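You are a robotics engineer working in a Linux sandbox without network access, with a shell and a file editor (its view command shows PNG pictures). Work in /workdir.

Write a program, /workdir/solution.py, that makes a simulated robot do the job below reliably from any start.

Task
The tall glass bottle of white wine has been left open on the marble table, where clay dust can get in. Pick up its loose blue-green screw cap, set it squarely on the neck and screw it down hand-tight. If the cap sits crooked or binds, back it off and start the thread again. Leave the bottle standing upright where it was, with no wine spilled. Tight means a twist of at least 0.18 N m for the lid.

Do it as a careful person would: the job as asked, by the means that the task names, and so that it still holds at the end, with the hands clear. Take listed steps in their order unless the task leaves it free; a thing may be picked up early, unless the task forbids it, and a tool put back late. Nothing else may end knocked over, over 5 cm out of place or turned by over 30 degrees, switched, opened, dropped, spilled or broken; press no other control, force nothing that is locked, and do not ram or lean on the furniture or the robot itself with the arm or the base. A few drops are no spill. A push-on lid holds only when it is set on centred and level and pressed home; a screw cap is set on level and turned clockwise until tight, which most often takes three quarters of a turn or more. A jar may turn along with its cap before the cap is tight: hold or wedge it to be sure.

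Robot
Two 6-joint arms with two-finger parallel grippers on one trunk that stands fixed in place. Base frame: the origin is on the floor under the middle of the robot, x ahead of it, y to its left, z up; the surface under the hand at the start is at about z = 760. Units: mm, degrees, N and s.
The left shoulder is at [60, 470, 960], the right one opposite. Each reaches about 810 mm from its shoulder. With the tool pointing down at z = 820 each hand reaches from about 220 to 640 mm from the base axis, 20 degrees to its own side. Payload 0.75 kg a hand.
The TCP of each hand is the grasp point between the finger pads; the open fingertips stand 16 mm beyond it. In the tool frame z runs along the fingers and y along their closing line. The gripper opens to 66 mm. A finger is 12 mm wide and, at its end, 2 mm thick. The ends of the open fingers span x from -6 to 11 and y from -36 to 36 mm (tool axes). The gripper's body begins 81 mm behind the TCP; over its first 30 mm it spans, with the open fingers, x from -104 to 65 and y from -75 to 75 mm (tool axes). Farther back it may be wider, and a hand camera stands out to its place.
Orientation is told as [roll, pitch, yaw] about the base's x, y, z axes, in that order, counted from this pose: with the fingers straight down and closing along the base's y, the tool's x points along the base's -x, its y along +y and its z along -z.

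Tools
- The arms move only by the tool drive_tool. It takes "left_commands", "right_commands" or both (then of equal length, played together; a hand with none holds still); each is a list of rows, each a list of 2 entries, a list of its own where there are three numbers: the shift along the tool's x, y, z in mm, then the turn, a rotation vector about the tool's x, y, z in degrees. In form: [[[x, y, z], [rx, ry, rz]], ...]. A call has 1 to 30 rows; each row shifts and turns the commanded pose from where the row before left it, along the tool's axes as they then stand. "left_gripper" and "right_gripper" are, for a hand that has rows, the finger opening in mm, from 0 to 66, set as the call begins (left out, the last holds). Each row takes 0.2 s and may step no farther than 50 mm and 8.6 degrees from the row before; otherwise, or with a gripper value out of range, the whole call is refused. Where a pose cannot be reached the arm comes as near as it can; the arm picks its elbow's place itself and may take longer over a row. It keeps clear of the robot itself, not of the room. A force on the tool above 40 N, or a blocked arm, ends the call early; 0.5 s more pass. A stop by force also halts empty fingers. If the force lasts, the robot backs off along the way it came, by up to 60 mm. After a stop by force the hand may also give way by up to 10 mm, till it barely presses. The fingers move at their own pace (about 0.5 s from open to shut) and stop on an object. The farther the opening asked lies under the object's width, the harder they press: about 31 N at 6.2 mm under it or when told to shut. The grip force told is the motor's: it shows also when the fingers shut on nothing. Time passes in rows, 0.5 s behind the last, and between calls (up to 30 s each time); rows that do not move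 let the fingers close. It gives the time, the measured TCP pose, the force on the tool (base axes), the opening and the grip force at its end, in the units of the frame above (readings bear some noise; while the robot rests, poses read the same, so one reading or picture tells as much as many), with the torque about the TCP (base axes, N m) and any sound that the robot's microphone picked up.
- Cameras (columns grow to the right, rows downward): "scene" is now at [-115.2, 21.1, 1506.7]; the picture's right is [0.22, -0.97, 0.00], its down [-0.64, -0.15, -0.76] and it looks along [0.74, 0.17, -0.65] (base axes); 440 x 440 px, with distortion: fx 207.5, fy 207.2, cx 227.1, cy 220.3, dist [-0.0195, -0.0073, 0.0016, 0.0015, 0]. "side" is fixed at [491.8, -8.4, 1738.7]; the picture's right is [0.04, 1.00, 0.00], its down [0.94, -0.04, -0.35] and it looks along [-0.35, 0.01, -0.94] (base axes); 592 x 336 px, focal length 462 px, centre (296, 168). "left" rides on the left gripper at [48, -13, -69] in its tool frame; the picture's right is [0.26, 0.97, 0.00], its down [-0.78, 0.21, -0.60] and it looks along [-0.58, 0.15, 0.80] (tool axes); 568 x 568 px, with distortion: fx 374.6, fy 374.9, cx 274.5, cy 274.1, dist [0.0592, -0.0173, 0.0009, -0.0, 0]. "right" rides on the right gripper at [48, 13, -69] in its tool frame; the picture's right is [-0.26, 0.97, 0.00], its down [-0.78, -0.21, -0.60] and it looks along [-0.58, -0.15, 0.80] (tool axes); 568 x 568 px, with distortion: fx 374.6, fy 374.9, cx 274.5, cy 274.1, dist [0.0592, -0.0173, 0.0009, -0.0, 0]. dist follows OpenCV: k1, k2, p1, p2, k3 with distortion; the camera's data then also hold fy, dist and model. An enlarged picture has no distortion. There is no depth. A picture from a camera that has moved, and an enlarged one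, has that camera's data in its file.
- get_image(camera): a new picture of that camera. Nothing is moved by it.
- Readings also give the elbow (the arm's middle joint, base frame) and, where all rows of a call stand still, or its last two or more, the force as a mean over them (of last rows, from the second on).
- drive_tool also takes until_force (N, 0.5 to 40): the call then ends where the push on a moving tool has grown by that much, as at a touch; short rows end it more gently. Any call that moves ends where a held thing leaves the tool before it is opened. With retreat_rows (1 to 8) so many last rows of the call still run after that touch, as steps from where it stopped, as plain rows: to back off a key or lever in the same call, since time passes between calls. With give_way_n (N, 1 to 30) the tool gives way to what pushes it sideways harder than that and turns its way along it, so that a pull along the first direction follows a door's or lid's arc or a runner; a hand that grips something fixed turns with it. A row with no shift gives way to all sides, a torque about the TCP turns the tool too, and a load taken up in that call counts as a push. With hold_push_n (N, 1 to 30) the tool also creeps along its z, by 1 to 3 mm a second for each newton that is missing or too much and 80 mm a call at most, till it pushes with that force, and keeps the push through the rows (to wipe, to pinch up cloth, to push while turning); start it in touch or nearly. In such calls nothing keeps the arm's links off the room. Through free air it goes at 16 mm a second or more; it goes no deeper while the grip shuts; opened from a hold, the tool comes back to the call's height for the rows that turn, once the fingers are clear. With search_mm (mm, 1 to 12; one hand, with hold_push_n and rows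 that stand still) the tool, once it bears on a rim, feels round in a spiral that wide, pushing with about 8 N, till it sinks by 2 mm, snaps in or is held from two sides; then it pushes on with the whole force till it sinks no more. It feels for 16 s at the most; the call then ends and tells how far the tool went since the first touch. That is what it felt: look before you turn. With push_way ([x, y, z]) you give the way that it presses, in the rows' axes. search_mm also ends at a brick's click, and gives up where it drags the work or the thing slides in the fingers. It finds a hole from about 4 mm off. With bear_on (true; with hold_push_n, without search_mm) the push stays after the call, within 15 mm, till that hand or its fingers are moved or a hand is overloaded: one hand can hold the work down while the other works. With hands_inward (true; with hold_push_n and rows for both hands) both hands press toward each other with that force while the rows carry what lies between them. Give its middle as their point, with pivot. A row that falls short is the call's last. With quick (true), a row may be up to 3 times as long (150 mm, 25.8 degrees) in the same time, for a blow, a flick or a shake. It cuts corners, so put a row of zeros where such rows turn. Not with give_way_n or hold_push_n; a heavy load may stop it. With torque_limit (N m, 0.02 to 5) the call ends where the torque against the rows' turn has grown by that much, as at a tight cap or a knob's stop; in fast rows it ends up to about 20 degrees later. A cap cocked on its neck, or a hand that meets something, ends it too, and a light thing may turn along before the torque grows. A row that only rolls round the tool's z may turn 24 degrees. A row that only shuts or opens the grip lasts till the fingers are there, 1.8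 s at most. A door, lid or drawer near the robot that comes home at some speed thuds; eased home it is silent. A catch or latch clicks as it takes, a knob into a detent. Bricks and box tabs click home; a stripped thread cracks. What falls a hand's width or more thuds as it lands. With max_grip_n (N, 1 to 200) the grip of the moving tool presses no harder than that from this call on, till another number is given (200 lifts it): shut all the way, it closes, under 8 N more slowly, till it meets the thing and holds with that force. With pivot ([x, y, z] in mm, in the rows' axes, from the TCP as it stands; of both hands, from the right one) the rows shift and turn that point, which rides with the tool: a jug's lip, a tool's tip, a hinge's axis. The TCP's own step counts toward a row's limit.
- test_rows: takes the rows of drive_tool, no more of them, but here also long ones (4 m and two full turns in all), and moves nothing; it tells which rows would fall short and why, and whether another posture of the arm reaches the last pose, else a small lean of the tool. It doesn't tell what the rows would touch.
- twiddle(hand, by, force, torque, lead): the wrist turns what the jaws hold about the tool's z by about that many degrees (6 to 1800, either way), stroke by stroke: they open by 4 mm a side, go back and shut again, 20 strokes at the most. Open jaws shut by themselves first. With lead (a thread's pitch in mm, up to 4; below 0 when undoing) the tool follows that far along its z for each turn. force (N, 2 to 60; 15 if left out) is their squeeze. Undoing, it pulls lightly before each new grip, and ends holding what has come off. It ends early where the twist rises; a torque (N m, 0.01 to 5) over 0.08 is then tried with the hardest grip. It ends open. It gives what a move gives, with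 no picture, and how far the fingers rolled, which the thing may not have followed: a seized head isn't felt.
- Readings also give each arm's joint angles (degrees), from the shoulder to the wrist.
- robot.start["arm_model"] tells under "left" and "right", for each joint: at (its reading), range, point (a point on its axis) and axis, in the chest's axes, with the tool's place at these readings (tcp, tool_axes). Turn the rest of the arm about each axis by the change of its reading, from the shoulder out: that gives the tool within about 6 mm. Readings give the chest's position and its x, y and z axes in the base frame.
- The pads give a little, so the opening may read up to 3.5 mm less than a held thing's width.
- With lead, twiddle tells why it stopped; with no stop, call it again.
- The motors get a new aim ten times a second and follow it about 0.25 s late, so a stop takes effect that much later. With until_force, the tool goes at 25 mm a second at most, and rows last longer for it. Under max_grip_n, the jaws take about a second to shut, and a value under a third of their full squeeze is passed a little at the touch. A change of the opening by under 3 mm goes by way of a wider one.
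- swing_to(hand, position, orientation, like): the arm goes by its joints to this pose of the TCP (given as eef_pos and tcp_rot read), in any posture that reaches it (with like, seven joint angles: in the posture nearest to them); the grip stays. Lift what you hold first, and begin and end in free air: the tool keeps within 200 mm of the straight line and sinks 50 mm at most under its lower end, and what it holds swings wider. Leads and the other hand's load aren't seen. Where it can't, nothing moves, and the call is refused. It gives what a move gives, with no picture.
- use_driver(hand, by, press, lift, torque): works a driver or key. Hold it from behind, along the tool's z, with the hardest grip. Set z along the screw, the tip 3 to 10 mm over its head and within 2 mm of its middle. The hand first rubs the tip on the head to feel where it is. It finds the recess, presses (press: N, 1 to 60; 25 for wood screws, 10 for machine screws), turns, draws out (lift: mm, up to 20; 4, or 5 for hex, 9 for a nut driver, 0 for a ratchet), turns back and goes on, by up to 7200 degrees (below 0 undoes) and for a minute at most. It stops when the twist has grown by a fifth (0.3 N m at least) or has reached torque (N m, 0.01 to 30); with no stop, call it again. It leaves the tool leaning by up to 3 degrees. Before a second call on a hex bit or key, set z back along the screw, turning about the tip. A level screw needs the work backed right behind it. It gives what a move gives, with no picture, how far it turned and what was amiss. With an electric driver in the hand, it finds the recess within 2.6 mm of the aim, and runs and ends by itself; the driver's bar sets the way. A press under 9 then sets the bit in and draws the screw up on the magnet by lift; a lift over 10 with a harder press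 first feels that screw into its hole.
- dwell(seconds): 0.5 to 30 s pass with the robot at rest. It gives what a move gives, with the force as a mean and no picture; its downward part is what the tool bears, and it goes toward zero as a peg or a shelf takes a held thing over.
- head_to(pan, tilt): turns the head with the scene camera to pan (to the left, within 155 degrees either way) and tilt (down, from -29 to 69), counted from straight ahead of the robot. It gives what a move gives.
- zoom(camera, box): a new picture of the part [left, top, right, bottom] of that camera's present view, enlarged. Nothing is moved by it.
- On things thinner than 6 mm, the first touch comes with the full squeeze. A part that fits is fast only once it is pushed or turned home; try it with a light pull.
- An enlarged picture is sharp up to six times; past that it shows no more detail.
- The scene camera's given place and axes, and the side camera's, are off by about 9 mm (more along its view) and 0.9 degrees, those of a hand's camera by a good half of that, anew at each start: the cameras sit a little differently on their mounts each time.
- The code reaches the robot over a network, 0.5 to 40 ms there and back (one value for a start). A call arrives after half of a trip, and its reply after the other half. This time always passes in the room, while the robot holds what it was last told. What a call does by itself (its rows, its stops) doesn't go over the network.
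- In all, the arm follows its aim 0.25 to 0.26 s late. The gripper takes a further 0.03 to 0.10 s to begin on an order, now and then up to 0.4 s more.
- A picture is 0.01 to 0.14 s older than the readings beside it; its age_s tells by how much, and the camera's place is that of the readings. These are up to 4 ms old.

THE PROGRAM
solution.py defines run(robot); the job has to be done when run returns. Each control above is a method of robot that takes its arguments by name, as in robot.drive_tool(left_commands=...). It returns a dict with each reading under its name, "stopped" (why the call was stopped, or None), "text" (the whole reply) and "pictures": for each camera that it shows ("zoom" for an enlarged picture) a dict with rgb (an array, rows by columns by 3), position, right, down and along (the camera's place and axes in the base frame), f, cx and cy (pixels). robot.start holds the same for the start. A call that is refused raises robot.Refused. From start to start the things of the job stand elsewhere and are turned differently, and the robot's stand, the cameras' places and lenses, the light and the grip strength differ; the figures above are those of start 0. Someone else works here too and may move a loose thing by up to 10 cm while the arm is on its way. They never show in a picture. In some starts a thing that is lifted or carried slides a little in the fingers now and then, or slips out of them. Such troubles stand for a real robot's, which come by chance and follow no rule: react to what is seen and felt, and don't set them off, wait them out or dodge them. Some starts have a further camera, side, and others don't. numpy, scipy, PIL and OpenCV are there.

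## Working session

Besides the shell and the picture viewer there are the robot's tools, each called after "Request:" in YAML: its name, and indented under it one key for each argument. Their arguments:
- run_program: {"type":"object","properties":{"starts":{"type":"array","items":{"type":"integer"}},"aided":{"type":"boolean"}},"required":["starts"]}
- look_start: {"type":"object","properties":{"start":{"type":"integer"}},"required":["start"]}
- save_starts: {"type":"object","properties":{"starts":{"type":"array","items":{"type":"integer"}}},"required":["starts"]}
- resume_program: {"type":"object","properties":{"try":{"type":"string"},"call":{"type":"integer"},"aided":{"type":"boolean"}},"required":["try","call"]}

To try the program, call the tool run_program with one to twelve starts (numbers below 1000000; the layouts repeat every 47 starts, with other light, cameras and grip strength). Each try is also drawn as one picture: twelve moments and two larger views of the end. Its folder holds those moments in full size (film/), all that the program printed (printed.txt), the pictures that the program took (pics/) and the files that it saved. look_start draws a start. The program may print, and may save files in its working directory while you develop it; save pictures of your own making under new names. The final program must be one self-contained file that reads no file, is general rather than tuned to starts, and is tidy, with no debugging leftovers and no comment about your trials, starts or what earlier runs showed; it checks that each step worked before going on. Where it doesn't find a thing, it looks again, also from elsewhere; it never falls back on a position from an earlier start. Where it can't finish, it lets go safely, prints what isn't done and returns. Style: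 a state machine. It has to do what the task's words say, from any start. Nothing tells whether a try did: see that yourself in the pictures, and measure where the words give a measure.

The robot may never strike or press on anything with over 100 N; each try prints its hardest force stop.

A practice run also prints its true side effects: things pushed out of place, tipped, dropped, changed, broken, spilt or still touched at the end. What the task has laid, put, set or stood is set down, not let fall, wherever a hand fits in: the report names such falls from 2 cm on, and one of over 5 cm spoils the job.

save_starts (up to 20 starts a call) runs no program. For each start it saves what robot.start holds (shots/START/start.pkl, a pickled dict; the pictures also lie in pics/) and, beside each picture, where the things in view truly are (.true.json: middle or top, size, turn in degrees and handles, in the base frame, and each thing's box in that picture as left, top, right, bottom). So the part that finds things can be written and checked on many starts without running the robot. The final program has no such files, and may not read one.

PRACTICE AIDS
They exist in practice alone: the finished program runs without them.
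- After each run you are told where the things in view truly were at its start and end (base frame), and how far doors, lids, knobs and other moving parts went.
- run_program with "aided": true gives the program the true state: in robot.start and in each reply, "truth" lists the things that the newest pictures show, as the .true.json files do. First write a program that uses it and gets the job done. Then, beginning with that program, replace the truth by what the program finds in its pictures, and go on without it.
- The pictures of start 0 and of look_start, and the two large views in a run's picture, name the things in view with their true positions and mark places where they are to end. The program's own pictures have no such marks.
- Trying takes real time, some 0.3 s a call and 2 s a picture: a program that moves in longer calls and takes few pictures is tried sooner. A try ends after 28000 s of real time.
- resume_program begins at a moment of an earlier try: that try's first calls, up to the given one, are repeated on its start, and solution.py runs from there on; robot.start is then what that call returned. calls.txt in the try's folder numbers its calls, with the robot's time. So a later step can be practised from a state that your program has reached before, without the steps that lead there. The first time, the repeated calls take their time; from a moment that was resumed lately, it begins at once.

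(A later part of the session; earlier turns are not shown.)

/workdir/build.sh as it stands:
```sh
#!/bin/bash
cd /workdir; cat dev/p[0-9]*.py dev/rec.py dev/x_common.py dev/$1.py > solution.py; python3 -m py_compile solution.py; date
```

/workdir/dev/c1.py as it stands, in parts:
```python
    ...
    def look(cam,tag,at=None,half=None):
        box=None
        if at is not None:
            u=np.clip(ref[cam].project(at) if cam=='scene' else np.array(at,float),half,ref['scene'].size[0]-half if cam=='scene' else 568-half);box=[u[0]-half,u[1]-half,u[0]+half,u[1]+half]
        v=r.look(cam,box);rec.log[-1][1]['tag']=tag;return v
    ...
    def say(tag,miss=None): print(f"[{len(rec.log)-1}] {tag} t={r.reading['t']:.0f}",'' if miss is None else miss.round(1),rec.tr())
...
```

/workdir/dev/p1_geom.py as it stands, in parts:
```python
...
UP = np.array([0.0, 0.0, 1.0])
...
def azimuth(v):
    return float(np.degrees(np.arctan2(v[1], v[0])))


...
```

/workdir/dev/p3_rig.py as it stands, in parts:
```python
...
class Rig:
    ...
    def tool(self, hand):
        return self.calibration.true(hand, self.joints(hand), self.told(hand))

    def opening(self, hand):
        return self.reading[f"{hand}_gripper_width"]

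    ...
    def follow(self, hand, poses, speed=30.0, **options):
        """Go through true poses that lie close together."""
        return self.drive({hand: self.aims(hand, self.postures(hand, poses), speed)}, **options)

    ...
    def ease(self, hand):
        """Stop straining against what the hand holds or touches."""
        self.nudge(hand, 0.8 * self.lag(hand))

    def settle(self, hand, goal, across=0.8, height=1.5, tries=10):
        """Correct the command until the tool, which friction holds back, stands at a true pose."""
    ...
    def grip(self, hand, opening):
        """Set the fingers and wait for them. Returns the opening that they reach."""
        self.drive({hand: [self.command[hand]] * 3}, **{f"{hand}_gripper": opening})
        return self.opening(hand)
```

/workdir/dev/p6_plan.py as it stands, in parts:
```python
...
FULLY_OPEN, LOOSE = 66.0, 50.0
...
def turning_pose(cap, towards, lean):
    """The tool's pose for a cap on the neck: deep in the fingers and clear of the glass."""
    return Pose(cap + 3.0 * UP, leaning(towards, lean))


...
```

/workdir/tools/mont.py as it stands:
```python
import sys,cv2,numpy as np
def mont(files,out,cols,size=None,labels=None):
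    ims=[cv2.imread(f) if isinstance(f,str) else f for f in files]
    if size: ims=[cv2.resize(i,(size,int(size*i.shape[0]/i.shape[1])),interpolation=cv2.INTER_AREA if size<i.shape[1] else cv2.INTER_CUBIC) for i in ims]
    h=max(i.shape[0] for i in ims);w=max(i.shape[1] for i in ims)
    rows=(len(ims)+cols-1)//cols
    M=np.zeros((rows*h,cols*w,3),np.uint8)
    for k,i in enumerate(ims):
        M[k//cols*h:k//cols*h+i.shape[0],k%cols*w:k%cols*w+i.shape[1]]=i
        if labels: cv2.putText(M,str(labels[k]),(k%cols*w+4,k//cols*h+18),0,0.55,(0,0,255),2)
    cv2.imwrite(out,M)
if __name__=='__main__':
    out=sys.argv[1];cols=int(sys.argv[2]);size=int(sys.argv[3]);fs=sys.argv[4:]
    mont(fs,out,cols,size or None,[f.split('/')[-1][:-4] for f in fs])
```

```bash
cd /workdir && cat dev/p3_rig.py dev/p4_things.py
```

```text
# ---------------------------------------------------------------- the robot

OUT_OF_REACH = "out of reach"


class Trouble(Exception):
    """A step did not work out."""


class Rig:
    """The robot's controls in terms of true tool poses."""

    def __init__(self, robot):
        self.robot, self.reading = robot, dict(robot.start)
        chest = Pose(np.array(self.reading["chest position"]), np.array(self.reading["chest axes"]).T)
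        self.chains = {hand: Chain(self.reading["arm_model"][hand], chest) for hand in HANDS}
        self.calibration = Calibration(self.chains)
        self.command = {hand: self.told(hand) for hand in HANDS}

    def call(self, control, **arguments):
        reply = getattr(self.robot, control)(**arguments)
        self.reading.update(reply)
        return reply

    def told(self, hand):
        turn = Rotation.from_euler("xyz", self.reading[f"{hand}_tcp_rot"], degrees=True).as_matrix()
        return Pose(np.array(self.reading[f"{hand}_eef_pos"]), turn @ FINGERS_DOWN)

    def joints(self, hand):
        return np.array(self.reading[f"{hand}_joint angles"])[JOINTS]

    def true_joints(self, hand):
        return self.joints(hand) + self.calibration.offsets(hand)

    def tool(self, hand):
        return self.calibration.true(hand, self.joints(hand), self.told(hand))

    def opening(self, hand):
        return self.reading[f"{hand}_gripper_width"]

    def force(self, hand):
        return np.array(self.reading[f"{hand}_contact_force"])

    def look(self, camera, box=None):
        if box is None:
            picture = self.call("get_image", camera=camera)["pictures"][camera]
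        else:
            picture = self.call("zoom", camera=camera, box=[float(b) for b in box])["pictures"]["zoom"]
        view = View(camera, picture, self.joints(camera) if camera in HANDS else None)
        view.pose = self.calibration.camera_pose(view)
        return view

    def _rows(self, hand, aims):
        rows, last = [], self.command[hand]
        for aim in aims:
            step = last.inverse() * aim
            rows.append([step.p.tolist(), rotvec(step.R).tolist()])
            last = aim
        return rows

    def drive(self, aims, **options):
        """Play each hand's aims (poses as the motors count them). Returns why it stopped, if it did."""
        length = max(len(path) for path in aims.values())
        aims = {hand: path + path[-1:] * (length - len(path)) for hand, path in aims.items()}
        for first in range(0, length, 30):
            rows = {f"{hand}_commands": self._rows(hand, path[first:first + 30]) for hand, path in aims.items()}
            reply = self.call("drive_tool", **rows, **options)
            stopped = reply["stopped"] or (OUT_OF_REACH if OUT_OF_REACH in reply["text"] else None)
            for hand, path in aims.items():
                self.command[hand] = self.told(hand) if stopped else path[first:first + 30][-1]
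            if stopped:
                return stopped
        return None

    def aims(self, hand, postures, speed):
        """Aims that lead through true joint angles, at most `speed` mm a row."""
        chain, offsets = self.chains[hand], self.calibration.offsets(hand)
        q = chain.nearest(self.command[hand], self.joints(hand))
        if q is None or np.abs(q - self.joints(hand)).max() > 25:
            q = self.joints(hand)
        out = [self.command[hand]]
        for posture in postures:
            goal = posture - offsets
            fine = [out[-1]] + [chain.pose(q + (goal - q) * s) for s in np.linspace(0, 1, 9)[1:]]
            steps = np.array([b.minus(a) for a, b in zip(fine, fine[1:])])
            count = max(8 * np.linalg.norm(steps[:, :3], axis=1).max() / speed,
                        8 * np.linalg.norm(steps[:, 3:], axis=1).max() / min(7.0, 0.4 * speed + 2), np.abs(goal - q).max() / 9)
            out += [chain.pose(q + (goal - q) * s) for s in np.linspace(0, 1, int(count) + 2)[1:]]
            q = goal
        return out[1:]

    def postures(self, hand, poses):
        """True joint angles along true poses, each nearest to the one before."""
        out, q = [], self.true_joints(hand)
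        for pose in poses:
            q = self.chains[hand].nearest(pose, q)
            if q is None:
                raise Trouble(f"the {hand} arm cannot reach {np.round(pose.p)}")
            out.append(q)
        return out

    def swing(self, routes, speed=30.0):
        """Go by the joints: `routes` holds each hand's true postures on the way."""
        stopped = self.drive({hand: self.aims(hand, route, speed) for hand, route in routes.items()})
        if stopped == OUT_OF_REACH:
            for hand, route in routes.items():
                stopped = self.leap(hand, route[-1])
        if stopped:
            raise Trouble(f"a move was stopped: {stopped}")

    def leap(self, hand, posture):
        """Let the robot find its own way to a posture, as past a straight wrist."""
        q = posture - self.calibration.offsets(hand)
        aim = self.chains[hand].pose(q)
        turn = Rotation.from_matrix(aim.R @ FINGERS_DOWN).as_euler("xyz", degrees=True)
        stopped = self.call("swing_to", hand=hand, position=aim.p.tolist(), orientation=turn.tolist(),
                            like=np.insert(q, 2, 0.0).tolist())["stopped"]
        self.command[hand] = self.told(hand) if stopped else aim
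        return stopped

    def follow(self, hand, poses, speed=30.0, **options):
        """Go through true poses that lie close together."""
        return self.drive({hand: self.aims(hand, self.postures(hand, poses), speed)}, **options)

    def line(self, hand, goal, speed=15.0):
        """Go straight to a true pose."""
        start = self.tool(hand)
        way = goal.minus(start)
        count = int(max(np.linalg.norm(way[:3]) / speed, np.linalg.norm(way[3:]) / 5)) + 1
        stopped = self.follow(hand, [start.plus(way * s) for s in np.linspace(0, 1, count + 1)[1:]], 1.6 * speed + 8)
        if stopped and stopped != OUT_OF_REACH:
            raise Trouble(f"a move was stopped: {stopped}")

    def nudge(self, hand, step):
        """Move the command by a shift and a turn in base axes."""
        count = int(np.linalg.norm(step[:3]) / 8 + np.linalg.norm(step[3:]) / 4) + 1
        stopped = self.drive({hand: [self.command[hand].plus(step * (i + 1) / count) for i in range(count)]})
        if stopped and stopped != OUT_OF_REACH:
            raise Trouble(f"a move was stopped: {stopped}")

    def rise(self, hand, height):
        """Go up by about this much, whichever way friction holds the arm just now."""
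        self.nudge(hand, np.r_[0, 0, height + max(self.lag(hand)[2] + 6, 0), 0, 0, 0])

    def lag(self, hand):
        return self.told(hand).minus(self.command[hand])

    def ease(self, hand):
        """Stop straining against what the hand holds or touches."""
        self.nudge(hand, 0.8 * self.lag(hand))

    def settle(self, hand, goal, across=0.8, height=1.5, tries=10):
        """Correct the command until the tool, which friction holds back, stands at a true pose."""
        last = None
        for _ in range(tries):
            miss = goal.minus(self.tool(hand))
            if np.hypot(*miss[:2]) < across and abs(miss[2]) < height and np.linalg.norm(miss[3:]) < 1.2:
                break
            step = miss * [0.85, 0.85, 0.65 if miss[2] < -5 else 0.85, 0.6, 0.6, 0.6]
            if last is not None and abs(miss[2]) >= height and abs(miss[2] - last[2]) < 0.3:
                step[2] = np.sign(miss[2]) * max(abs(step[2]), 3.0)
            if np.linalg.norm(self.lag(hand)[:3] - step[:3]) > 22 + np.linalg.norm(step[:3]):
                break
            self.nudge(hand, step)
            last = miss
        return goal.minus(self.tool(hand))

    def grip(self, hand, opening):
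        """Set the fingers and wait for them. Returns the opening that they reach."""
        self.drive({hand: [self.command[hand]] * 3}, **{f"{hand}_gripper": opening})
        return self.opening(hand)


# ---------------------------------------------------------------- the things

TABLE = 760.0
CAP_RADIUS, CAP_HEIGHT = 16.5, 24.0
BOTTLE_HEIGHT = 296.0
BOTTLE_PROFILE = np.array([(0, 37), (3, 39.5), (115, 39.5), (140, 37.5), (165, 32), (190, 25), (215, 18), (235, 14),
                           (245, 13.3), (270, 13), (272, 15.5), (276, 14.3), (296, 14.3)])


def bottle_radius(height):
    return np.interp(height, *BOTTLE_PROFILE.T)
```

```bash
cd /workdir && cat dev/p6_plan.py dev/c1.py dev/rec.py dev/x_common.py tools/off.py
```

```text
# ---------------------------------------------------------------- planning

HAND_BOXES = [((-27, 27), (-76, 76), (-112, -80)), ((-106, -27), (-25, 25), (-135, -81)),
              ((27, 66), (-28, 28), (-105, -60)), ((-40, 40), (-35, 35), (-230, -112))]
HAND_BODY = np.array([point for box in HAND_BOXES for point in
                      itertools.product(*(np.linspace(low, high, (high - low) // 18 + 2) for low, high in box))])
FULLY_OPEN, LOOSE = 66.0, 50.0
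HOLD_DEPTH = 56.0
HOLD_RUN_UP, PICK_RUN_UP = 75.0, 80.0


def finger_points(opening):
    return np.array([(x, side * (opening / 2 + thick * (3 + 25 * s)), 16 - 86 * s) for s in np.linspace(0, 1, 8)
                     for x in np.linspace(-6 - 30 * s, 11 + 25 * s, 3) for thick in (0, 1) for side in (1, -1)])


def hand_points(opening):
    return np.r_[HAND_BODY, finger_points(opening)]


def bottle_clearance(points, mouth):
    above = points[:, 2] - mouth[2]
    beside = np.hypot(*(points[:, :2] - mouth[:2]).T) - bottle_radius(BOTTLE_HEIGHT + above)
    return np.where(above > 0, np.hypot(np.maximum(beside, 0), above), beside).min()


def gap_between(some, others):
    return KDTree(some).query(others, distance_upper_bound=80)[0].min().clip(max=80)


def backed_off(pose, distance):
    return pose.shifted(-distance * pose.R[:, 2])


def pick_pose(cap, axes):
    """The tool's pose for a cap on the table: near the fingertips, which stay clear of the table."""
    return Pose(np.r_[cap[:2], cap[2] + 8.0] - 6.5 * axes[:, 2], axes)


def turning_pose(cap, towards, lean):
    """The tool's pose for a cap on the neck: deep in the fingers and clear of the glass."""
    return Pose(cap + 3.0 * UP, leaning(towards, lean))


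def holding_pose(mouth, towards, lean):
    return Pose(mouth - HOLD_DEPTH * UP, leaning(towards, lean))


@dataclass
class Plan:
    capper: str
    lean: float
    stroke: tuple
    holder: str = None
    hold_way: float = 0.0
    hold_lean: float = 90.0
    merit: float = 0.0


class Planner:
    """Chooses the hands, their ways of approach and paths that keep clear of the bottle and of each other."""

    def __init__(self, chains):
        self.chains = chains

    def posture(self, hand, pose, spare=20.0):
        """Joint angles with the least wrist roll for a pose that is neither far out nor cramped, else None."""
        chain = self.chains[hand]
        wrist = pose.p - chain.hand * pose.R[:, 2] - chain.shoulder
        if chain.spare_reach(pose) < spare or np.hypot(*wrist[:2]) < 125:
            return None
        options = [q for q in chain.solutions(pose) if -95 < q[4] < 116]
        return min(options, key=lambda q: abs(q[3]) + abs(q[5]), default=None)

    def straight_way(self, hand, point):
        return azimuth(point - self.chains[hand].shoulder)

    def holds(self, hand, mouth):
        """Ways to take the neck from the side, each with its drawback."""
        straight = self.straight_way(hand, mouth)
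        for lean, turn in itertools.product((90, 78), (0, 15, -15, 30, -30)):
            pose = holding_pose(mouth, straight + turn, lean)
            if all(self.posture(hand, backed_off(pose, d), 15) is not None for d in (0, HOLD_RUN_UP)):
                if bottle_clearance(pose.outer(HAND_BODY), mouth) > 12:
                    yield straight + turn, lean, 0.2 * abs(turn) + 0.5 * (90 - lean)

    def turning_ways(self, hand, mouth, lean):
        """Compass ways from which the hand can work on the neck and hover over it."""
        straight = self.straight_way(hand, mouth)
        for way in straight + np.arange(-100, 101, 5):
            postures = [self.posture(hand, turning_pose(mouth + height * UP, way, lean), spare)
                        for height, spare in ((-8, 30), (60, 8))]
            if all(q is not None and abs(q[4]) > 15 for q in postures):
                yield way

    def plans(self, mouth):
        """Ways to do the job at the bottle, the best first."""
        found = []
        for (capper, holder), lean in itertools.product((HANDS, HANDS[::-1]), (45, 53)):
            ways = list(self.turning_ways(capper, mouth, lean))
            if not ways:
                continue
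            capping = [turning_pose(mouth - 8 * UP, way, lean).outer(hand_points(LOOSE)) for way in ways]
            for hold_way, hold_lean, drawback in [*self.holds(holder, mouth), (None, None, 60)]:
                free = ways
                if hold_way is not None:
                    holding = KDTree(holding_pose(mouth, hold_way, hold_lean).outer(hand_points(26)))
                    gaps = [holding.query(points, distance_upper_bound=25)[0] for points in capping]
                    free = [way for way, gap in zip(ways, gaps) if gap.min() > 8 and gap[:len(HAND_BODY)].min() > 20]
                for (i, low), (j, high) in itertools.combinations(enumerate(free), 2):
                    if 5 <= j - i <= 10 and high - low < 5 * (j - i) + 1:
                        skewed = abs((low + high) / 2 - self.straight_way(capper, mouth))
                        spare = min(self.chains[capper].spare_reach(turning_pose(mouth, way, lean)) for way in (low, high))
                        merit = high - low - drawback - 0.2 * skewed - (lean - 45) + 0.2 * min(spare, 70)
                        found.append(Plan(capper, lean, (high, low), hold_way and holder, hold_way, hold_lean, merit))
        return sorted(found, key=lambda plan: -plan.merit)

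    def pick(self, hand, cap, lean, mouth):
        """The best pose to take the cap from the table, and its merit."""
        best, distance = (None, -np.inf), np.linalg.norm(cap - self.chains[hand].shoulder)
        for turn in range(-70, 71, 10):
            pose = pick_pose(cap, leaning(self.straight_way(hand, cap) + turn, lean))
            stations = [pose, backed_off(pose, PICK_RUN_UP / 2), backed_off(pose, PICK_RUN_UP)]
            postures = [self.posture(hand, station) for station in stations]
            if any(q is None for q in postures):
                continue
            room = min(bottle_clearance(station.outer(hand_points(FULLY_OPEN)), mouth) for station in stations)
            straight_wrist = max(14 - min(abs(q[4]) for q in postures), 0) * (2.0 if turn else 0.3)
            merit = min(room, 20) + 0.3 * min(room, 40) - 0.15 * abs(turn) - straight_wrist - 0.04 * distance
            if room > 8 and merit > best[1]:
                best = pose, merit
        return best

    def choose(self, cap, mouth):
        """The plan and the pick that go best together."""
        options = {}
        for plan in self.plans(mouth):
            if (plan.capper, plan.lean) not in options:
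                pose, merit = self.pick(plan.capper, cap, plan.lean, mouth)
                options[plan.capper, plan.lean] = plan.merit + merit, plan, pose
        merit, plan, pose = max(options.values(), key=lambda option: option[0], default=(0, None, None))
        if pose is None:
            raise Trouble("no hand can take the cap and bring it to the neck")
        return plan, pose

    def clearance(self, hand, q, shape, mouth, other):
        tool, _, joints = self.chains[hand].frames(q)
        points = tool.outer(shape)
        forearm = np.linspace(joints[2], joints[4], 10)
        return min(bottle_clearance(points, mouth), bottle_clearance(forearm, mouth) - 45, points[:, 2].min() - TABLE,
                   other.query(points, distance_upper_bound=60)[0].min(), 60)

    def route(self, hand, start, goal, opening, mouth, other):
        """Postures that lead from `start` to `goal` clear of the bottle, the table and the other hand's points."""
        chain, shape, other = self.chains[hand], hand_points(opening), KDTree(other)

        def room(a, b):
            count = int(np.abs(b - a).max() / 4) + 3
            return min(self.clearance(hand, q, shape, mouth, other) for q in np.linspace(a, b, count))

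        def detours(q):
            pose = chain.pose(q)
            inward = unit((chain.shoulder - pose.p) * [1, 1, 0])
            level = unit(pose.R[:, 2] * [1, 1, 0] + 1e-3 * inward)
            shifts = [70 * UP, -60 * level, 70 * inward, 100 * UP - 60 * level, 130 * UP + 110 * inward,
                      max(mouth[2] + 70 - pose.p[2], 40) * UP]
            return [[]] + [[via] for via in (chain.nearest(pose.shifted(shift), q) for shift in shifts) if via is not None]

        wanted = min(30, room(start, start) - 4, room(goal, goal) - 4)
        routes = sorted((a + b + [goal] for a in detours(start) for b in detours(goal)), key=len)
        best, most = None, 5.0
        for route in routes:
            least = min(room(a, b) for a, b in zip([start] + route, route))
            if least >= wanted:
                return route
            if least > most:
                best, most = route, least
        if best is None:
            raise Trouble(f"no clear path for the {hand} hand")
        return best
SURVEY = [(54, 360, 1150, 44, 10, 0), (32, 340, 1130, 59, 25, 0), (44, 390, 1128, 54, 45, 0), (60, 330, 1130, 14, 35, 0),
          (34, 310, 1160, 4, 5, 0), (42, 360, 1140, 39, 22, 30), (24, 380, 1135, 29, 40, -20)]
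def run(robot):
    rec=Rec(robot);r=Rig(rec);P=Planner(r.chains);tags={}
    def look(cam,tag,at=None,half=None):
        box=None
        if at is not None:
            u=np.clip(ref[cam].project(at) if cam=='scene' else np.array(at,float),half,ref['scene'].size[0]-half if cam=='scene' else 568-half);box=[u[0]-half,u[1]-half,u[0]+half,u[1]+half]
        v=r.look(cam,box);rec.log[-1][1]['tag']=tag;return v
    def TB():
        t=rec.truth('white wine bottle');return np.r_[t['centre'][:2],1056.]
    def TC(): 
        t=rec.truth('lid');return np.array(t['centre']) if t else None
    def say(tag,miss=None): print(f"[{len(rec.log)-1}] {tag} t={r.reading['t']:.0f}",'' if miss is None else miss.round(1),rec.tr())
    def go(h,pose,opening=66):
        o=HANDS[h=='left'];q=P.posture(h,pose,5)
        route=P.route(h,r.true_joints(h),q,opening,B,r.tool(o).outer(hand_points(r.opening(o))))
        if len(route)>1: print('   vias',len(route)-1)
        r.swing({h:route})
    ref={}
    try:
        r.call('head_to',pan=0,tilt=48)
        V=[]
        for az,rad,z,way,lean,roll in SURVEY:
            goals={}
            for h,s in zip(HANDS,(-1,1)):
                ch=r.chains[h];p=np.r_[(ch.shoulder+rad*heading(s*az))[:2],z]
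                goals[h]=[[q for q in ch.solutions(Pose(p,leaning(s*way,lean)@rot([0,0,-s*roll]))) if q[4]>0][0]]
            r.swing(goals,35);V+=[look(h,'survey') for h in HANDS]
        ref['scene']=look('scene','scene')
        V+=[look('scene','tile',[560,y,830],70) for y in (150,-150)]
        n=r.calibration.fit(V);print(n,r.calibration.values.round(1).tolist())
        ref['scene'].pose=r.calibration.camera_pose(ref['scene'])
        B=TB();look('scene','bottle',B-[0,0,170],50);C=TC();look('scene','cap',C,37);B=TB();C=TC()
        for attempt in range(3):
            plan,G=P.choose(C,B);h=plan.capper;print(plan)
            go(h,backed_off(G,PICK_RUN_UP));look(h,'prepick');look('scene','bottle2',B-[0,0,170],50);say('prepick')
            moved=np.linalg.norm(TC()-C)+np.linalg.norm(TB()-B);B=TB();C=TC()
            if moved<4: break
            print('MOVED')
        g=backed_off(G,30);r.line(h,g);m=r.settle(h,g,2,4);look(h,'near');say('near',m)
        m=r.settle(h,G,1.5,1.2,12);look(h,'at');say('at',m)
        w=r.grip(h,0);look(h,'shut');say(f'shut {w}')
        r.rise(h,25);r.line(h,backed_off(G,PICK_RUN_UP).shifted(15*UP));look(h,'lift');say(f'lift {r.opening(h)}')
        local=G.inner(C-12*UP)
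        def over(way,height,back=0):
            R=leaning(way,plan.lean);return Pose(B+height*UP-back*heading(way)-R@local,R)
        hi,lo=plan.stroke
        go(h,over(lo,55,75),32);look(h,'standby');say(f'standby {r.opening(h)}')
        if r.opening(h)<20: print('DROPPED');r.call('dwell',seconds=2);look('scene','dropped');say('dropped');return
        k=plan.holder
        if k:
            B=TB();H=holding_pose(B,plan.hold_way,plan.hold_lean)
            go(k,backed_off(H,HOLD_RUN_UP));look(k,'prehold');say('prehold')
            if np.linalg.norm(TB()-B)>4: print('MOVED2');return
            r.line(k,H);m=r.settle(k,H,1.2,3);look(k,'hold');w=r.grip(k,0);say(f'hold {w}',m)
        Z=[284,150],140
        for way,height in((lo,22),((lo+hi)/2,22),(hi,22),(hi,9)):
            g=over(way,height);r.line(h,g.shifted(6*UP*(height>15)));m=r.settle(h,g,1,2.5);look(h,f'hover{height}');look(h,f'zhover{height}',*Z);say(f'hover {r.opening(h)}',m)
        if r.opening(h)<20: print('DROPPED');r.call('dwell',seconds=2);look('scene','dropped');say('dropped');return
        def top():
            t=rec.truth('white wine bottle');return np.array(t['centre'])
        seated=False
        for attempt in range(8):
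            base=np.array(b0 if 0 else rec.log[0][2]['truth'][0]['centre'])
            tb=top();want=B+(tb-B)*[1.9,1.9,0]+[(0,0,0),(0,0,0),(1,0,0),(0,1,0),(-1,0,0),(0,-1,0),(1,1,0),(-1,-1,0)][attempt]
            t=r.tool(h);g=Pose(t.p+want+12*UP-TC(),g.R);stall=0;zs=[]
            for i in range(24):
                m=g.minus(r.tool(h));z=r.tool(h).p[2];inside=m[2]>4
                m[:2]*=0 if inside else .8;m[2]=-4 if inside else -2;m[3:]*=.5;r.nudge(h,m);z1=r.tool(h).p[2];zs.append(z1-g.p[2])
                stall=stall+abs(m[2]) if z-z1<.4 else 0
                if stall>=(10 if inside else 8) and z1-g.p[2]<3: break
            say(f'down {np.round(zs,1).tolist()}',g.minus(r.tool(h)))
            if zs[-1]<-12: seated=True;break
            r.rise(h,12);look(h,'retry');look(h,'zretry',*Z)
        if not seated: return
        look(h,'seated');look(h,'zseated',*Z)
        cap=r.tool(h).outer(local)+12*UP
        r.ease(h);r.grip(h,LOOSE);say('released')
        total=0;stops=0
        for n in range(16):
            g=turning_pose(cap,hi,plan.lean);m=r.settle(h,g,1.5,2);w=r.grip(h,0)
            if n==0: look(h,'regrip')
            a0=azimuth(r.tool(h).R[:,2]);count=int((hi-lo)/3.2)
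            st=r.follow(h,[turning_pose(cap-(8 if k else 25)*UP,a,plan.lean) for a in np.linspace(hi,lo,count+1)[1:]],torque_limit=[0.2,0.25,0.25][stops])
            turned=a0-azimuth(r.tool(h).R[:,2]);total+=turned;cap[2]-=turned/150
            say(f"stroke {turned:.0f} total {total:.0f} w {w} {r.opening(h)} Tz {r.reading[h+'_torque'][2]} {(st or '')[:70]}",m)
            r.ease(h);r.grip(h,LOOSE);stops+=bool(st)
            if stops==2: break
            a0=azimuth(r.tool(h).R[:,2]);r.follow(h,[turning_pose(cap,a,plan.lean) for a in np.linspace(a0,hi,int(abs(hi-a0)/6.5)+2)[1:]])
        r.grip(h,66);look(h,'done0');t=r.tool(h);r.line(h,backed_off(t,28));look(h,'done');look(h,'zdone',[284,190],140)
        r.line(h,backed_off(t,90))
        if k: r.ease(k);r.grip(k,66);r.line(k,backed_off(r.tool(k),HOLD_RUN_UP))
        look('scene','end',B-[0,0,100],50);say('end')
    except Trouble as e: print('TROUBLE',e)
    finally: rec.save()


import pickle as _pickle, time as _time
np.set_printoptions(precision=2, suppress=True, linewidth=170)
class Rec:
    def __init__(s,robot):
        s._r=robot;s.start=robot.start;s.Refused=robot.Refused;s.log=[('start',{},robot.start)]
    def __getattr__(s,name):
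        def call(**k):
            try: d=getattr(s._r,name)(**k)
            except s.Refused as e:
                s.log.append((name,k,{'refused':str(e)}));raise
            s.log.append((name,k,d));return d
        return call
    def save(s):
        for n,k,d in s.log:
            for c in (d.get('pictures') or {}).values():
                if not isinstance(c['rgb'],bytes): c['rgb']=cv2.imencode('.png',c['rgb'])[1].tobytes()
        _pickle.dump(s.log,open('log.pkl','wb'))
    def truth(s,name):
        for n,k,d in s.log[::-1]:
            for t in d.get('truth') or []:
                if t['name']==name: return t
    def tr(s):
        f=lambda t: t and (t.get('centre'),'yaw',t.get('yaw'),'tilt',t.get('tilt'),{k:v for k,v in t.items() if k not in('name','centre','yaw','tilt','size','foot_top_z')} or '')
        return f"B{f(s.truth('white wine bottle'))} C{f(s.truth('lid'))}".replace("'",'').replace('.0,',',').replace(', ',' ')
def dump(r,rec,name,**extra):
    rd={k:v for k,v in r.reading.items() if k!='pictures'}
    _pickle.dump(dict(reading=rd,values=r.calibration.values,cov=r.calibration.covariance,command={h:(c.p,c.R) for h,c in r.command.items()},extra=extra),open(f'/workdir/out/state_{name}.pkl','wb'))
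    print('dumped',name,'at call',len(rec.log)-1)
def restore(rec,name):
    s=_pickle.load(open(f'/workdir/out/state_{name}.pkl','rb'))
    st=dict(s['reading']);st.update(rec.start);rec.start=st;rec.log=[('start',{},st)]
    r=Rig(rec);r.calibration.values=s['values'];r.calibration.covariance=s['cov'];r.command={h:Pose(*c) for h,c in s['command'].items()}
    return r,s['extra']
import pickle,sys,glob,time
import numpy as np
np.set_printoptions(precision=2,suppress=True,linewidth=190)
for f in sorted(glob.glob('/workdir/dev/p[0-9]*.py')): exec(compile(open(f).read(),f,'exec'))
def loadlog(run):
    L=pickle.load(open(f'/workdir/runs/{run}/log.pkl','rb'))
    for n,k,d in L:
        for c in (d.get('pictures') or {}).values():
            if isinstance(c['rgb'],bytes): c['rgb']=cv2.imdecode(np.frombuffer(c['rgb'],np.uint8),1)
    return L
def chains_of(st):
    chest=Pose(np.array(st['chest position']),np.array(st['chest axes']).T)
    return {h:Chain(st['arm_model'][h],chest) for h in HANDS}
def views_of(L):
    last={};out=[]
    for k,(n,a,d) in enumerate(L):
        last.update(d)
        for cn,c in (d.get('pictures') or {}).items():
            cam=a['camera'] if cn=='zoom' else cn
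            v=View(cam,c,np.array(last[cam+'_joint angles'])[JOINTS] if cam in HANDS else None);v.k=k;v.zoom=cn=='zoom';v.last=dict(last);out.append(v)
    return out
def told(d,h): return Pose(np.array(d[h+'_eef_pos']),Rotation.from_euler('xyz',d[h+'_tcp_rot'],degrees=True).as_matrix()@FINGERS_DOWN)
sys.path.insert(0,'/workdir/tools')
from mont import mont
def calibrated(run,nsurvey=24):
    L=loadlog(run);ch=chains_of(L[0][2]);V=[v for v in views_of(L) if v.camera!='side' and v.k>0]
    c=Calibration(ch);S=[v for v in V if v.k<=nsurvey+2 and (v.camera in HANDS or v.zoom)];c.fit(S)
    for v in V:
        if v not in S: v.pose=c.camera_pose(v)
    return L,V,c,S
def rectify(v,B,z0,z1,half,s):
    d=unit((B-v.pose.p)*[1,1,0]);side=np.cross(d,UP)
    zz,xx=np.meshgrid(np.arange(z1,z0,-1/s),np.arange(-half,half,1/s),indexing='ij')
    u=v.project(B*[1,1,0]+zz[...,None]*UP+xx[...,None]*side).astype(np.float32)
    return cv2.remap(v.rgb,u[...,0],u[...,1],cv2.INTER_CUBIC)[...,::-1].copy()
```

```bash
cd /workdir && cat runs/020_start100/printed.txt | cut -c1-260; cat tools/dbg.py; ls runs/020_start100 runs/020_start100/film
```

```text
[91 79 92 78 89 81 47 60 26 26 99 85 62 44 22 34] [0.3, -0.3, 0.2, 0.6, -0.6, 1.7, -2.3, 0.2, -3.0, -0.3, -0.1, -0.0, 1.3, -0.4, 0.5, -5.1, 0.8, -2.3, 1.2, -1.1, -0.2, -0.1, 0.1, 0.0, 4.3, 3.1, 4.2, -0.6, 0.4, 0.7]
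Plan(capper='left', lean=45, stroke=(np.float64(-25.396456506384865), np.float64(-75.39645650638487)), holder='right', hold_way=63.59471114497682, hold_lean=90, merit=np.float64(62.0))
   vias 1
[30] prepick t=25  B([388 191 908.0] yaw -158 tilt 0 ) C([370 -20 772.0] yaw -180 tilt 0 )
[33] near t=27 [-1.1 -0.2 -0.4 -0.   0.1  0.2] B([388 191 908.0] yaw -158 tilt 0 ) C([370 -20 772.0] yaw -180 tilt 0 )
[37] at t=30 [-0.9 -1.  -0.1 -0.2 -0.  -0.2] B([388 191 908.0] yaw -158 tilt 0 ) C([370 -20 772.0] yaw -180 tilt 0 )
[39] shut 32.0 t=31  B([388 191 908.0] yaw -158 tilt 0 ) C([375 -15 772.0] yaw -180 tilt 0 )
[42] lift 32.0 t=34  B([388 191 908.0] yaw -158 tilt 0 ) C([328 20 830.0] yaw -180 tilt 1 )
   vias 1
[44] standby 32.0 t=40  B([388 191 908.0] yaw -158 tilt 0 ) C([372 264 1116.0] yaw 142 tilt 2 )
[46] prehold t=44  B([388 191 908.0] yaw -158 tilt 0 ) C([372 265 1117.0] yaw 142 tilt 2 )
[54] hold 30.1 t=51 [ 0.5 -0.5  4.2  0.1 -0.3 -0.1] B([388 191 908.0] yaw -158 tilt 0 ) C([372 265 1119.0] yaw 142 tilt 1 )
[65] hover 32.0 t=59 [-0.  -0.2  0.7 -0.3 -0.3 -0.1] B([388 191 908.0] yaw -158 tilt 0 ) C([390 194 1091.0] yaw 142 tilt 0 )
[69] hover 32.0 t=61 [-0.2  0.3 -0.4 -0.5 -0.2 -0.2] B([388 191 908.0] yaw -158 tilt 0 ) C([390 194 1092.0] yaw 167 tilt 0 )
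[75] hover 32.0 t=66 [-0.8  0.4 -1.2  0.2  0.3 -0.6] B([388 191 908.0] yaw -158 tilt 0 ) C([390 193 1092.0] yaw -167 tilt 1 )
[78] hover 32.0 t=67 [ 0.6 -0.4 -1.8 -0.   0.1 -0. ] B([388 191 908.0] yaw -158 tilt 0 ) C([389 194 1080.0] yaw -168 tilt 0 )
[95] down [11.7, 10.4, 9.7, 6.8, 5.9, 4.4, 2.3, -0.3, -2.9, -5.2, -8.4, -10.6, -14.1, -17.3, -17.3, -17.2, -17.3] t=80 [-2.8  2.4 17.3  0.6  1.3  0.5] B([389 190 908.0] yaw -158 tilt 1 ) C([390 189 1051.0] yaw -168 tilt 1 )
[99] released t=82  B([388 190 908.0] yaw -158 tilt 0 ) C([388 190 1051.0] yaw -168 tilt 0 )
[104] stroke 50 total 50 w 31.4 31.1 Tz 0.24  t=92 [ 1.  -0.   1.2 -0.1  0.2 -0. ] B([387 190 908.0] yaw -158 tilt 0 ) C([387 190 1050.0] yaw 143 tilt 0 )
[111] stroke 50 total 100 w 31.4 30.3 Tz 0.23  t=105 [ 0.9 -0.1 -1.8 -0.1 -0.  -0. ] B([387 191 908.0] yaw -158 tilt 0 ) C([386 191 1050.0] yaw 95 tilt 0 )
[117] stroke 50 total 150 w 31.3 31.1 Tz 0.23  t=117 [ 1.2 -0.6 -1.4  0.   0.1 -0.2] B([388 190 908.0] yaw -159 tilt 0 ) C([388 190 1049.0] yaw 47 tilt 0 )
[123] stroke 50 total 200 w 31.4 31.5 Tz 0.2  t=132 [ 0.2 -0.4 -1.1 -0.   0.1  0. ] B([388 190 908.0] yaw -159 tilt 0 ) C([388 190 1048.0] yaw -2 tilt 0 )
[129] stroke 50 total 250 w 31.6 31.6 Tz 0.37  t=148 [ 0.4 -1.2 -0.6 -0.3 -0.1 -0.3] B([388 190 908.0] yaw -159 tilt 0 ) C([388 190 1048.0] yaw -52 tilt 0 )
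[135] stroke 50 total 300 w 31.6 29.2 Tz 0.54  t=164 [-0.1 -0.8 -0.2 -0.2  0.   0.1] B([386 192 908.0] yaw -163 tilt 1 ) C([385 194 1048.0] yaw -76 tilt 1 )
[141] stroke 20 total 320 w 31.2 28.6 Tz -0.21 stopped in row 10 (left hand): the torque grew by the amount asked; th t=176 [-0.2 -0.2 -0.2 -0.2  0.  -0. ] B([386 191 908.0] yaw -163 tilt 1 ) C([386 193 1048.0] yaw -76 tilt 1 )
[147] stroke 50 total 370 w 31.5 27.8 Tz 0.5  t=189 [ 0.7 -0.7  0.3 -0.2 -0.2 -0.1] B([384 193 909.0] yaw -164 tilt 1 ) C([381 195 1048.0] yaw -79 tilt 1 )
[153] stroke 51 total 421 w 30.5 27.5 Tz 0.48  t=205 [ 0.3 -0.7 -0.6  0.1  0.1 -0.5] B([383 193 909.0] yaw -165 tilt 2 ) C([380 196 1048.0] yaw -80 tilt 2 )
[159] stroke 51 total 472 w 30.1 27.8 Tz 0.51  t=222 [-0.4 -1.1 -1.   0.2  0.1 -0.3] B([384 193 909.0] yaw -164 tilt 1 ) C([382 195 1048.0] yaw -79 tilt 1 )
[164] stroke 51 total 523 w 30.7 27.5 Tz 0.47  t=237 [ 0.2 -1.3  0.1  0.  -0.1 -0.3] B([383 194 909.0] yaw -165 tilt 2 ) C([380 196 1048.0] yaw -80 tilt 2 )
[170] stroke 51 total 574 w 30.1 27.9 Tz 0.44  t=253 [ 0.2 -0.8 -1.2 -0.  -0.1 -0.2] B([384 194 909.0] yaw -165 tilt 1 ) C([381 196 1048.0] yaw -80 tilt 1 )
[176] stroke 51 total 625 w 29.7 26.4 Tz 0.6  t=267 [-0.1 -0.9 -2.  -0.1 -0.  -0.5] B([382 194 909.0] yaw -166 tilt 2 ) C([379 197 1048.0] yaw -81 tilt 2 )
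[182] stroke 51 total 676 w 30.3 27.9 Tz 0.52  t=284 [-0.3 -0.6 -0.5 -0.2 -0.1 -0.3] B([384 194 909.0] yaw -165 tilt 1 ) C([382 196 1048.0] yaw -80 tilt 1 )
[192] stroke 6 total 682 w 29.6 29.4 Tz -0.3 stopped in row 3 (left hand): the torque grew by the amount asked; the t=296 [-0.3  1.2  0.4  0.1  0.1  0.1] B([387 192 908.0] yaw -165 tilt 0 ) C([387 192 1048.0] yaw -81 tilt 0 )
[204] end t=306  B([387 192 908.0] yaw -164 tilt 0 ) C([387 192 1048.0] yaw -81 tilt 0 )
exec(open('/workdir/tools/off.py').read())
L=loadlog(sys.argv[1]);a,b=int(sys.argv[2]),int(sys.argv[3])
for k,(n,arg,d) in enumerate(L):
    if a<=k<=b and n not in('get_image','zoom'):
        print(k,n,{x:(len(y) if isinstance(y,list) and 'commands' in x else y) for x,y in arg.items()})
        t=d.get('text','')
        if len(sys.argv)>4: print(t)
        else:
            for h in HANDS:
                if h+'_commands' in arg: print('   ',h,d.get(h+'_eef_pos'),d.get(h+'_tcp_rot'),d.get(h+'_joint angles'),'F',d.get(h+'_contact_force'),d.get('t'),d.get('stopped'))
runs/020_start100:
calls.txt
film
film.png
log.pkl
pics
printed.txt
solution.py

runs/020_start100/film:
00_0s.png
01_17s.png
02_40s.png
03_57s.png
04_74s.png
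05_92s.png
06_117s.png
07_139s.png
08_164s.png
09_205s.png
10_267s.png
11_306s.png
```

```bash
cd /workdir && python3 - <<'E'
s=open('dev/c1.py').read()
a=s.index("        total=0;stops=0\n");b=s.index("        r.grip(h,66);look(h,'done0')")
new='''        total=0;stops=0;N=int(round((hi-lo)/7));ways=np.linspace(hi,lo,N+1)
        def part(i,push):
            st=r.follow(h,[turning_pose(cap-push*UP,a,plan.lean) for a in np.linspace(ways[i],ways[i+1],3)[1:]])
            if st: print('  STOP',st)
            return r.reading[h+'_torque'][2]
        def back():
            a0=azimuth(r.tool(h).R[:,2]);r.follow(h,[turning_pose(cap,a,plan.lean) for a in np.linspace(a0,hi,int(abs(hi-a0)/6.5)+2)[1:]])
        r.settle(h,turning_pose(cap,hi,plan.lean),1.5,2)
        dry=np.array([part(i,0) for i in range(N)]);print('dry',dry);back()
        for n in range(12):
            g=turning_pose(cap,hi,plan.lean);m=r.settle(h,g,1.5,2);w=r.grip(h,0)
            if n==0: look(h,'regrip')
            a0=azimuth(r.tool(h).R[:,2]);ex=[];op=[];hz=[]
            for i in range(N):
                ex.append(part(i,8 if k else 25)-dry[i]);op.append(r.opening(h));hz.append(r.reading[(k or h)+'_torque'][2])
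                if ex[-1]>0.3 or op[-1]<w-1.5 or (stops and i>=2): break
            turned=a0-azimuth(r.tool(h).R[:,2]);total+=turned;cap[2]-=turned/100
            look(h,'stroke')
            say(f"stroke {turned:.0f} total {total:.0f} G {r.reading[h+'_gripper_force']} ex {np.round(ex,2)} w {w} {np.round(op,1)} hz {np.round(hz,2)}")
            r.ease(h);r.grip(h,LOOSE);stops+=bool(stops or max(ex)>.3 or op[-1]<w-1.5)
            if stops==2: break
            back()
'''
s=s[:a]+new+s[b:]
s=s.replace("            base=np.array(b0 if 0 else rec.log[0][2]['truth'][0]['centre'])\n","")
open('dev/c1.py','w').write(s)
E
./build.sh c1
```

```text
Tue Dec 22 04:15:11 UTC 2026
```

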